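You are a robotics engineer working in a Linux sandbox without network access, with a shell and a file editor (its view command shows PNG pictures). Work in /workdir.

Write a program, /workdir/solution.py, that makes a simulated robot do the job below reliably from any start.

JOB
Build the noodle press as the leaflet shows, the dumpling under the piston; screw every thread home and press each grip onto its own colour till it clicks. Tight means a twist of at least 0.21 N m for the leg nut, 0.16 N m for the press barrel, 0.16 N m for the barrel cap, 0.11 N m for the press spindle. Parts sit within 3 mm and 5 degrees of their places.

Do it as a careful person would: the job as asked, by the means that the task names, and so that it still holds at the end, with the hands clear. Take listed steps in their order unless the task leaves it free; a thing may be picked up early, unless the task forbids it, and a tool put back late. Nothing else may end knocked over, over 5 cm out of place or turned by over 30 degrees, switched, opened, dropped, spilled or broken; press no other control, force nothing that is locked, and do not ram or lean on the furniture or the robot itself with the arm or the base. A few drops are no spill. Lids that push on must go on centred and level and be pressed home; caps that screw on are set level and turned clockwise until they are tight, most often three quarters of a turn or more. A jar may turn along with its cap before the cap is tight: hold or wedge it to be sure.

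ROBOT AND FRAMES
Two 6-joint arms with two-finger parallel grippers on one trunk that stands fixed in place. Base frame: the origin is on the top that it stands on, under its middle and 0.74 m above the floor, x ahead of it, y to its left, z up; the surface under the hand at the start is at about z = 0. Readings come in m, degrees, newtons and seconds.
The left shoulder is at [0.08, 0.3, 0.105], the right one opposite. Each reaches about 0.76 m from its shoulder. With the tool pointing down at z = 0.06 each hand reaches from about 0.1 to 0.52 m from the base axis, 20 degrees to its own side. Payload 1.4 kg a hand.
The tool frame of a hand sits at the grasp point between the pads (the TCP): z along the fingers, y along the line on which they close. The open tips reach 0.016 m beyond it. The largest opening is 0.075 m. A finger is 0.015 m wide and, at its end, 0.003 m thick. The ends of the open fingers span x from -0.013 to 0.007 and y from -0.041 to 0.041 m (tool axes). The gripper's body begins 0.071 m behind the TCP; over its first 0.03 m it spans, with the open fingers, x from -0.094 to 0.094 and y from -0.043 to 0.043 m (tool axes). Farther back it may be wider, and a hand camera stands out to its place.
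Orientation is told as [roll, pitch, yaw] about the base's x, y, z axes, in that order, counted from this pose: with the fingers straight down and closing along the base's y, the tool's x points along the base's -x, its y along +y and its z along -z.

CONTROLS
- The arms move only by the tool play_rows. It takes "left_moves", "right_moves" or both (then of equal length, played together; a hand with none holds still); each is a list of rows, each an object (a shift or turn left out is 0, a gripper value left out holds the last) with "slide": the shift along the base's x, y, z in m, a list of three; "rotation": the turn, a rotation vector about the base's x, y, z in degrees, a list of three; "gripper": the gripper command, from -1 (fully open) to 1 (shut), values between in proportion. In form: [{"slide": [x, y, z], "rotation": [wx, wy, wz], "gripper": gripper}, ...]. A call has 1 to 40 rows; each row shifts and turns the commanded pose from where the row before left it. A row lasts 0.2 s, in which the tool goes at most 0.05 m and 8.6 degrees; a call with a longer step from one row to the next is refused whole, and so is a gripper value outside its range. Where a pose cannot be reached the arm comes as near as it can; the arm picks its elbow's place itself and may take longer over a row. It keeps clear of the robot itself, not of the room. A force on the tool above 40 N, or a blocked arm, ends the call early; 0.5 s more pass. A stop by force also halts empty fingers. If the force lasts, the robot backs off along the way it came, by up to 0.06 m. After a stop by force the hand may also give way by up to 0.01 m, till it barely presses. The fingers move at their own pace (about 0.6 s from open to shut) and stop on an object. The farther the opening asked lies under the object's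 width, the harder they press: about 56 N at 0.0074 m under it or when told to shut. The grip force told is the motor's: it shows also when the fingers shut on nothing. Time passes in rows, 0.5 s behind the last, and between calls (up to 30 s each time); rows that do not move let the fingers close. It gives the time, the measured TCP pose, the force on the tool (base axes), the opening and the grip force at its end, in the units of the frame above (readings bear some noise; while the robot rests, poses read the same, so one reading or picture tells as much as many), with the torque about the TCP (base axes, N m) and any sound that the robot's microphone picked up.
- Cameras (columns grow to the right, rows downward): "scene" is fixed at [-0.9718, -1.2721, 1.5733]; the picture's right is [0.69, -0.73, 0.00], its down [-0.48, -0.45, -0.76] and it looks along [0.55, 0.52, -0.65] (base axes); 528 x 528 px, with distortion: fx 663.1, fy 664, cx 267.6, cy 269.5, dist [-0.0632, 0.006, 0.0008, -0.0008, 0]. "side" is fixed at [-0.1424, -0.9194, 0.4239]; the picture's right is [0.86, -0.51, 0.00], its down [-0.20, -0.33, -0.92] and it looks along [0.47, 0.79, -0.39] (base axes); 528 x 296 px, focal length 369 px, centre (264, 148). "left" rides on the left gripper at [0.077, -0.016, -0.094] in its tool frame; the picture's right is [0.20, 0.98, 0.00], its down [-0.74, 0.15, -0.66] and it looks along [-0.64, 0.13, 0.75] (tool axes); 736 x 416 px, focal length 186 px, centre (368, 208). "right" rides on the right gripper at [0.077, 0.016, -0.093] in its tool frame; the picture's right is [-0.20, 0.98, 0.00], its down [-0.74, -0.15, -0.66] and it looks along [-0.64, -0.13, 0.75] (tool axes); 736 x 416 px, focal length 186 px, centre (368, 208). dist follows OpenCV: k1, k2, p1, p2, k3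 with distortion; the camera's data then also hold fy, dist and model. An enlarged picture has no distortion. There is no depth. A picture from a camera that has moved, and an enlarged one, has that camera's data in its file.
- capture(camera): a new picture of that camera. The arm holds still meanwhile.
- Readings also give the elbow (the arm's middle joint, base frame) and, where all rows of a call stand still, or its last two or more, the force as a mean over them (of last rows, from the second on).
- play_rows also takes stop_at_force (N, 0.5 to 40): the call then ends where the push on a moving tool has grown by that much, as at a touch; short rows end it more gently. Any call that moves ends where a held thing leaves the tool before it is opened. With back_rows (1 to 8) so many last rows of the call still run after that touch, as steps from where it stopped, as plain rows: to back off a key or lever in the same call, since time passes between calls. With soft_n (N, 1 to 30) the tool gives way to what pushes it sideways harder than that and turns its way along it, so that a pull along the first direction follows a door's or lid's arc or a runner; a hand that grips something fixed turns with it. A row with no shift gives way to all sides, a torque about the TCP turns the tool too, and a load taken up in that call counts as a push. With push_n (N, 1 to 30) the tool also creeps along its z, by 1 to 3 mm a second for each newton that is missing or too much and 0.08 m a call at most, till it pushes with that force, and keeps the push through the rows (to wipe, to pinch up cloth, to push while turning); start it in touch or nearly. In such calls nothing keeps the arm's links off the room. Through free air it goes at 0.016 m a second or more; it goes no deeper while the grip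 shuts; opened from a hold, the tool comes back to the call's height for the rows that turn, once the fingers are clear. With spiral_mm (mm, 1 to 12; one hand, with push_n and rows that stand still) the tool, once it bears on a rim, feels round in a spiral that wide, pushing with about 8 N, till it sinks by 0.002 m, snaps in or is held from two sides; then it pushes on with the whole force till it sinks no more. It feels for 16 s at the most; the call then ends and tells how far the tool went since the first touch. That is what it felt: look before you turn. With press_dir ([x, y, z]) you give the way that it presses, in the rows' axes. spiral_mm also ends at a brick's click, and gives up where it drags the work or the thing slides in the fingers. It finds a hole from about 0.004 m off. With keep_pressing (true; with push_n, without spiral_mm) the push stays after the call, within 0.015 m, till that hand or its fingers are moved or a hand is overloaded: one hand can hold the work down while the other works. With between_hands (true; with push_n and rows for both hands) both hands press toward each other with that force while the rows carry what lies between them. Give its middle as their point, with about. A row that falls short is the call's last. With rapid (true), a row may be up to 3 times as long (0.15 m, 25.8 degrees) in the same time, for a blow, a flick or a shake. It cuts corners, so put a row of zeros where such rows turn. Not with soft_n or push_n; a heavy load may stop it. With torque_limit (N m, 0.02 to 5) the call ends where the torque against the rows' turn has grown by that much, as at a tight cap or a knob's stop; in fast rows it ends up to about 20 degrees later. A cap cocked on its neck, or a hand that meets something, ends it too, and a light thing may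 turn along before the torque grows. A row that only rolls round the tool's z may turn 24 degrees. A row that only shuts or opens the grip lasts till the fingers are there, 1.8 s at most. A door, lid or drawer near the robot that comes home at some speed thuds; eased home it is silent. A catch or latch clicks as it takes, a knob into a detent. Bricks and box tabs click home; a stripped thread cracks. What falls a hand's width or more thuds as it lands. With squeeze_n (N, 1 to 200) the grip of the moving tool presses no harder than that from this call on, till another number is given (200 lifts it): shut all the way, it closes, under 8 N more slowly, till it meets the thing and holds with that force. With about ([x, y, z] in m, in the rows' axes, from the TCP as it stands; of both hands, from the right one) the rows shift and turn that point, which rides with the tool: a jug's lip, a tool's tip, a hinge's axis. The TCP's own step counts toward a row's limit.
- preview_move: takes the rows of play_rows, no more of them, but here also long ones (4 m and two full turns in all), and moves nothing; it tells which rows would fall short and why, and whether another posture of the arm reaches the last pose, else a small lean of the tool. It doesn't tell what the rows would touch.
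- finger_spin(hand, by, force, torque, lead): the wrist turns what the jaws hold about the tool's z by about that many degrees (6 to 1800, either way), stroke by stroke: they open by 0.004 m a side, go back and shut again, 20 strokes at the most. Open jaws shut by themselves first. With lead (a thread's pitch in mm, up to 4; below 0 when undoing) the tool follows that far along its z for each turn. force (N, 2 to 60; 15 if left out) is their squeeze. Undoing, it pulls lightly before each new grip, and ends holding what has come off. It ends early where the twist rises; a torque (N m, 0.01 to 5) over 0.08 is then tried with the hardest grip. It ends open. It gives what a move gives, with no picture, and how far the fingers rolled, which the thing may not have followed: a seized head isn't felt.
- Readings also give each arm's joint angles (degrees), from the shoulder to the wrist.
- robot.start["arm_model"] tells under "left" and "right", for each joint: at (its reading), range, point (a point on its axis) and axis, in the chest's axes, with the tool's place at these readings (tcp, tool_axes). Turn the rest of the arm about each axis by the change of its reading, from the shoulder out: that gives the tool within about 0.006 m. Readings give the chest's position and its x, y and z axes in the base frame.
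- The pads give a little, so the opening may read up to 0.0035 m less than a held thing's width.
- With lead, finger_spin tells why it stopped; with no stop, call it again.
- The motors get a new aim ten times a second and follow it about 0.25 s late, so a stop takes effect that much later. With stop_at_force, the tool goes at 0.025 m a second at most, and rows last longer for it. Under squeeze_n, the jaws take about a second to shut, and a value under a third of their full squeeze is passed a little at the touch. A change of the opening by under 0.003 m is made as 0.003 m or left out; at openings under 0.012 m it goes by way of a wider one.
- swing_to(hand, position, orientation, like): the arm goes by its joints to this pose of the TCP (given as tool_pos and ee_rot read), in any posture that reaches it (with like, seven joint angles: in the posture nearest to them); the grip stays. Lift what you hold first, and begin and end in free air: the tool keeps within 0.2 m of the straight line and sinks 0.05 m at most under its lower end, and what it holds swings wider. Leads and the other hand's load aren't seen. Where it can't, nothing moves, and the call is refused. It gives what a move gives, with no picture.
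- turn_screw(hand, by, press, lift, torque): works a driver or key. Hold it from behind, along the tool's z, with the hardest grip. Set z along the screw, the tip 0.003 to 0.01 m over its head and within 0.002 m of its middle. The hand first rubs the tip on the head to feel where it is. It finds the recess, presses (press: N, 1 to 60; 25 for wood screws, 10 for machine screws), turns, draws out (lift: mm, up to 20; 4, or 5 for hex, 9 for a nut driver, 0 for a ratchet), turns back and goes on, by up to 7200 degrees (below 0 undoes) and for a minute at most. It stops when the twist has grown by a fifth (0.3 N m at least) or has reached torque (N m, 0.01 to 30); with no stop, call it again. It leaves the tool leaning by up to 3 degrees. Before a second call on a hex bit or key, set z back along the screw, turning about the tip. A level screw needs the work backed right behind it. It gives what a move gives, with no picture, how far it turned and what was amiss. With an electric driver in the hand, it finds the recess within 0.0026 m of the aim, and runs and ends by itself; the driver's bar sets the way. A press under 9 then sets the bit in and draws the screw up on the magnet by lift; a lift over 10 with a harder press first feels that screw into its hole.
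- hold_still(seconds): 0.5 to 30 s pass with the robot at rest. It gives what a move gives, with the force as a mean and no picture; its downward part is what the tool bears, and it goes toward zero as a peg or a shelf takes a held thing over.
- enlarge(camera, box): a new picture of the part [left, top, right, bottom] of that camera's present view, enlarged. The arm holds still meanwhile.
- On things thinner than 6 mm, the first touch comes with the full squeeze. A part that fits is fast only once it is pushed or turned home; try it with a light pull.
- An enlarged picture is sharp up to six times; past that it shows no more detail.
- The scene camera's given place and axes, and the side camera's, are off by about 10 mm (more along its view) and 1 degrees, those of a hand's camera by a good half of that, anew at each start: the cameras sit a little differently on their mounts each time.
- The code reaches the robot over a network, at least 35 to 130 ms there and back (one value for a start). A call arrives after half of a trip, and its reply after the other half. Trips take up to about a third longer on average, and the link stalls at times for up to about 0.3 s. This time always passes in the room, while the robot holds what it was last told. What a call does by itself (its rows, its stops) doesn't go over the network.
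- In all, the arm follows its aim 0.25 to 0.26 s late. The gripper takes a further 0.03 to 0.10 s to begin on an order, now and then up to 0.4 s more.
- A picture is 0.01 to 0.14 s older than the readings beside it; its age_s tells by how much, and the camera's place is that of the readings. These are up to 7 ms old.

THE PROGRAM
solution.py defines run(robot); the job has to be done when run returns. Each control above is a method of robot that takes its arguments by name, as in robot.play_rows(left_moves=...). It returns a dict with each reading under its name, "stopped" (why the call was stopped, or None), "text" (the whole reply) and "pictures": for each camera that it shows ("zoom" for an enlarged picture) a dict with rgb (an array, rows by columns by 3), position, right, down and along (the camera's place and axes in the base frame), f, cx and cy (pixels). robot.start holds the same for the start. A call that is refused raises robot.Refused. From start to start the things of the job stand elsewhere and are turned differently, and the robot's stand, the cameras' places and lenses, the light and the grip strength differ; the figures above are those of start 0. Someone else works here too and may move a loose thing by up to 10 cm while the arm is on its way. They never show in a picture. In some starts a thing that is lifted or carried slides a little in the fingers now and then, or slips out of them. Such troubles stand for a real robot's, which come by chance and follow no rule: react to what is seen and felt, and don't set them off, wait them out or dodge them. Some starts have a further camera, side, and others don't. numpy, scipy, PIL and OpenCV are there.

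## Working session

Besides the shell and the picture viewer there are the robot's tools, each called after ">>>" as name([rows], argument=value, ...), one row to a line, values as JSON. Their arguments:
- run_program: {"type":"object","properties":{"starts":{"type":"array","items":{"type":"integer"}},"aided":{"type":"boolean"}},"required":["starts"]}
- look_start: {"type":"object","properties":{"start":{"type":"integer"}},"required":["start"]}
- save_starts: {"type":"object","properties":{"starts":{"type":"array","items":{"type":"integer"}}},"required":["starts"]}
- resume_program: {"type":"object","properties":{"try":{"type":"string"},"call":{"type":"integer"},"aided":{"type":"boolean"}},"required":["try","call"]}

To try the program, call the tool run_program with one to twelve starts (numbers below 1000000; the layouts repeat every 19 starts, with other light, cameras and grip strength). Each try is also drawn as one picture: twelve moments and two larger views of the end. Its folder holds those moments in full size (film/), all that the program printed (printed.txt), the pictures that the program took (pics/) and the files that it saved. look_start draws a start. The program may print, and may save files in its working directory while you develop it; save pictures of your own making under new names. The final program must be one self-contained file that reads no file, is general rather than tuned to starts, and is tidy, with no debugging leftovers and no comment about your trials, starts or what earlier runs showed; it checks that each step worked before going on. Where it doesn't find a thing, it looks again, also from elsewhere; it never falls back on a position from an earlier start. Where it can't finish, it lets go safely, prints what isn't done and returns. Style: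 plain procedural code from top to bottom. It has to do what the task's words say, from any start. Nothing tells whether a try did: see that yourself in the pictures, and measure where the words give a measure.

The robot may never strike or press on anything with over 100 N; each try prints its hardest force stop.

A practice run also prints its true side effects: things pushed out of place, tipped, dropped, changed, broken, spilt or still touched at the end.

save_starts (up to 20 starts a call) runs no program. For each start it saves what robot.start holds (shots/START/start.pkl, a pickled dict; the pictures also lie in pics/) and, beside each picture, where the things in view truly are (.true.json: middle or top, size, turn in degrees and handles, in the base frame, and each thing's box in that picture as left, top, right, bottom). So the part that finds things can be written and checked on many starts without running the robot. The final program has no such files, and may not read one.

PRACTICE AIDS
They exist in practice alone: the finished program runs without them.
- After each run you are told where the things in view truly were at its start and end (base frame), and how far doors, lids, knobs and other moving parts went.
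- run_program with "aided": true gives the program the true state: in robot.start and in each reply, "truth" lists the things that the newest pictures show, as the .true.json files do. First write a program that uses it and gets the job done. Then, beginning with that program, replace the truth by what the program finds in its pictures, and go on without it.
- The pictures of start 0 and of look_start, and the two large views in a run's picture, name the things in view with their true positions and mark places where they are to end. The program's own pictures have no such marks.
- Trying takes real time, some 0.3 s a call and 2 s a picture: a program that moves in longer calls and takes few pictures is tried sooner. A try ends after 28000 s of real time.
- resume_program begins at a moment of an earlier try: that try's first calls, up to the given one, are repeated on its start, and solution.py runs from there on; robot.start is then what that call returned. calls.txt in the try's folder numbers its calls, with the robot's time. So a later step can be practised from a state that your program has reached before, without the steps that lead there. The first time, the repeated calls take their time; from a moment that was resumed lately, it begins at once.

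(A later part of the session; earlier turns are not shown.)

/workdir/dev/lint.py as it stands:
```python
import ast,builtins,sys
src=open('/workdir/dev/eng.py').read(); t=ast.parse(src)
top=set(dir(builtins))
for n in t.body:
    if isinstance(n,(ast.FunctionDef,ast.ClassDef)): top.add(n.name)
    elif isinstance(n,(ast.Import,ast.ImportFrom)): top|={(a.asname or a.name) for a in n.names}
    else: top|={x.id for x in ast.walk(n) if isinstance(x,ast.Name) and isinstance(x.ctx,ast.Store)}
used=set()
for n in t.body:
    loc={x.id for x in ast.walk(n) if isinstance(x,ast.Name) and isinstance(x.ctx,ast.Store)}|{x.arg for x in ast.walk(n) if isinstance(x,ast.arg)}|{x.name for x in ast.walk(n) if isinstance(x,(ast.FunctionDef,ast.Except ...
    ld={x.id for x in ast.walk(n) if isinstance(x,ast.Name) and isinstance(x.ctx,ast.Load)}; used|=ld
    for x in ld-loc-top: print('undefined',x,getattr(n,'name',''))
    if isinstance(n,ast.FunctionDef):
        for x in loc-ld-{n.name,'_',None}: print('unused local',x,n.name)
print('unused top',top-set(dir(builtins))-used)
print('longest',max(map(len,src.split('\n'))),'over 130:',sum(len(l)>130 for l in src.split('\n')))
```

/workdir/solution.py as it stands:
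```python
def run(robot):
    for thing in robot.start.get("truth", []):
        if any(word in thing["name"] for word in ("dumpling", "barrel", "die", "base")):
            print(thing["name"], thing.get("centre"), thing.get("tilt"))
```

View /workdir/runs/116_start248/film.png

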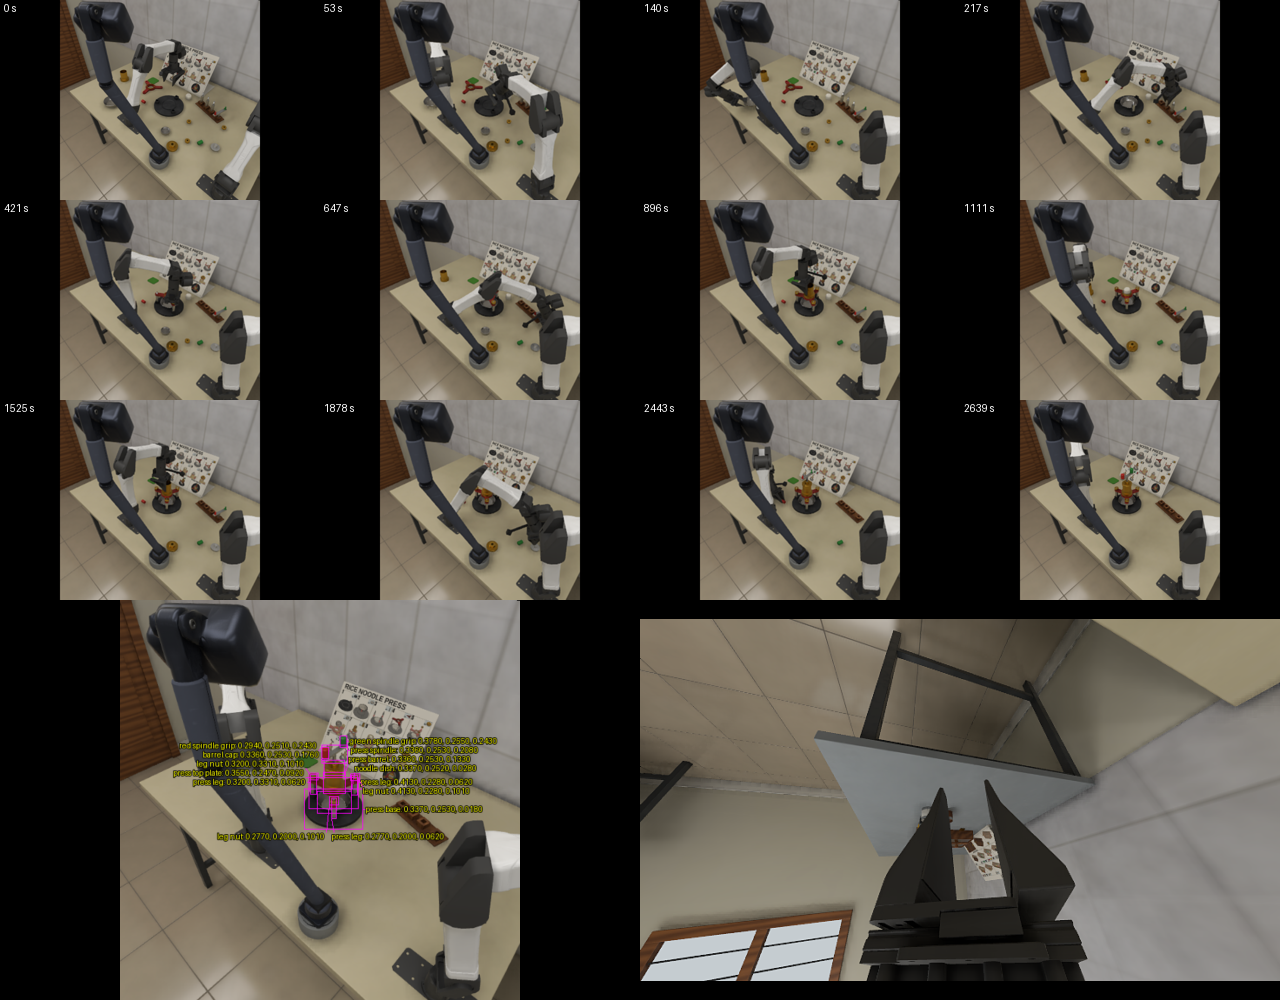

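>>> resume_program(try="116_start249", call=1234, aided=true)

```text
start 249: the program ran to its end; ended at 2009 s after 0 calls; force stops 0; side effects: none; picture: runs/117_start249/film.png
truly, at the start (base frame, m): press base middle [0.188, -0.054, 0.018], turned 107.0 degrees; noodle dish middle [0.168, 0.456, 0.014], turned -174.0 degrees; press leg middle [0.411, -0.177, 0.054], turned -81.0 degrees; press leg middle [0.419, -0.226, 0.054], turned -81.0 degrees; press leg middle [0.427, -0.276, 0.054], turned -81.0 degrees; press top plate middle [0.255, 0.209, 0.009], turned 97.0 degrees; noodle die middle [0.441, 0.003, 0.008], turned 168.0 degrees; rice dumpling middle [0.516, 0.412, 0.018], turned 87.0 degrees; press piston middle [0.155, -0.424, 0.015], turned -28.0 degrees; leg nut middle [0.343, -0.241, 0.007], turned -87.0 degrees; leg nut middle [0.164, -0.274, 0.007], turned -24.0 degrees; leg nut middle [0.428, -0.44, 0.007], turned -16.0 degrees; press barrel middle [0.332, 0.402, 0.039], turned 110.0 degrees; barrel cap middle [0.306, -0.463, 0.014], turned -24.0 degrees; press spindle middle [0.437, -0.335, 0.046], turned 9.0 degrees; red spindle grip middle [0.254, -0.279, 0.011], turned 138.0 degrees
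truly, at the end (base frame, m): press base middle [0.188, -0.054, 0.018], turned 107.0 degrees; noodle dish middle [0.187, -0.055, 0.028], turned 76.0 degrees; press leg middle [0.246, -0.109, 0.062], turned -46.0 degrees; press leg middle [0.205, 0.024, 0.062], turned -14.0 degrees; press leg middle [0.111, -0.078, 0.062], turned 15.0 degrees; press top plate middle [0.192, -0.034, 0.092], turned -14.0 degrees; noodle die middle [0.188, -0.053, 0.101], turned -179.0 degrees; rice dumpling middle [0.189, -0.053, 0.115], turned 23.0 degrees; press piston middle [0.155, -0.424, 0.015], turned -28.0 degrees; leg nut middle [0.246, -0.109, 0.101], turned -75.0 degrees; leg nut middle [0.205, 0.024, 0.101], turned -171.0 degrees; leg nut middle [0.111, -0.078, 0.101], turned 79.0 degrees; press barrel middle [0.187, -0.054, 0.133], turned 17.0 degrees; barrel cap middle [0.306, -0.463, 0.014], turned -24.0 degrees; press spindle middle [0.437, -0.335, 0.046], turned 9.0 degrees; red spindle grip middle [0.254, -0.279, 0.011], turned 138.0 degrees
press base [0.188, -0.054, 0.018] 0
noodle die [0.188, -0.053, 0.101] 0
rice dumpling [0.189, -0.053, 0.115] 0
press barrel [0.187, -0.054, 0.133] 0
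barrel cap [0.306, -0.463, 0.014] 0
```

```bash
cd /workdir && cp dev/sol_116.py solution.py && for s in 240 241 242 243 244 245 246 247 248 249; do cmp solution.py runs/116_start$s/solution.py || echo "DIFFERS $s"; done; python -m py_compile solution.py && echo compiles; python dev/lint.py; wc -l solution.py; head -14 solution.py; tail -9 solution.py; grep -c "slipped" runs/116_start24*/printed.txt; grep -c "askew" runs/116_start24*/printed.txt; grep -l "does not sit" runs/116_start24*/printed.txt
```

```text
compiles
unused top {'run'}
longest 130 over 130: 0
2935 solution.py
"""Builds the noodle press of the leaflet with two arms and their hand cameras.

One Kalman filter holds the arms' calibration and the pose of every part. It is fed by
fitting the parts' edges in the hand cameras' pictures. Lengths are in m, angles in radians.
"""

import re

import cv2
import numpy as np
from scipy.spatial import ConvexHull
from scipy.spatial.transform import Rotation

DEG = np.pi / 180


def run(robot):
    wake(robot)
    if get_ready():
        build(redos=8)
    leave()
    missing = [name for name, _, _ in STEPS if name not in rig["done"]]
    print("Not done: " + ", ".join(missing) if missing else "The press is built.")
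runs/116_start240/printed.txt:2
runs/116_start241/printed.txt:0
runs/116_start242/printed.txt:0
runs/116_start243/printed.txt:1
runs/116_start244/printed.txt:2
runs/116_start245/printed.txt:0
runs/116_start246/printed.txt:1
runs/116_start247/printed.txt:0
runs/116_start248/printed.txt:0
runs/116_start249/printed.txt:0
runs/116_start240/printed.txt:0
runs/116_start241/printed.txt:1
runs/116_start242/printed.txt:1
runs/116_start243/printed.txt:1
runs/116_start244/printed.txt:1
runs/116_start245/printed.txt:3
runs/116_start246/printed.txt:3
runs/116_start247/printed.txt:2
runs/116_start248/printed.txt:3
runs/116_start249/printed.txt:3
runs/116_start241/printed.txt
runs/116_start242/printed.txt
runs/116_start245/printed.txt
runs/116_start249/printed.txt
```

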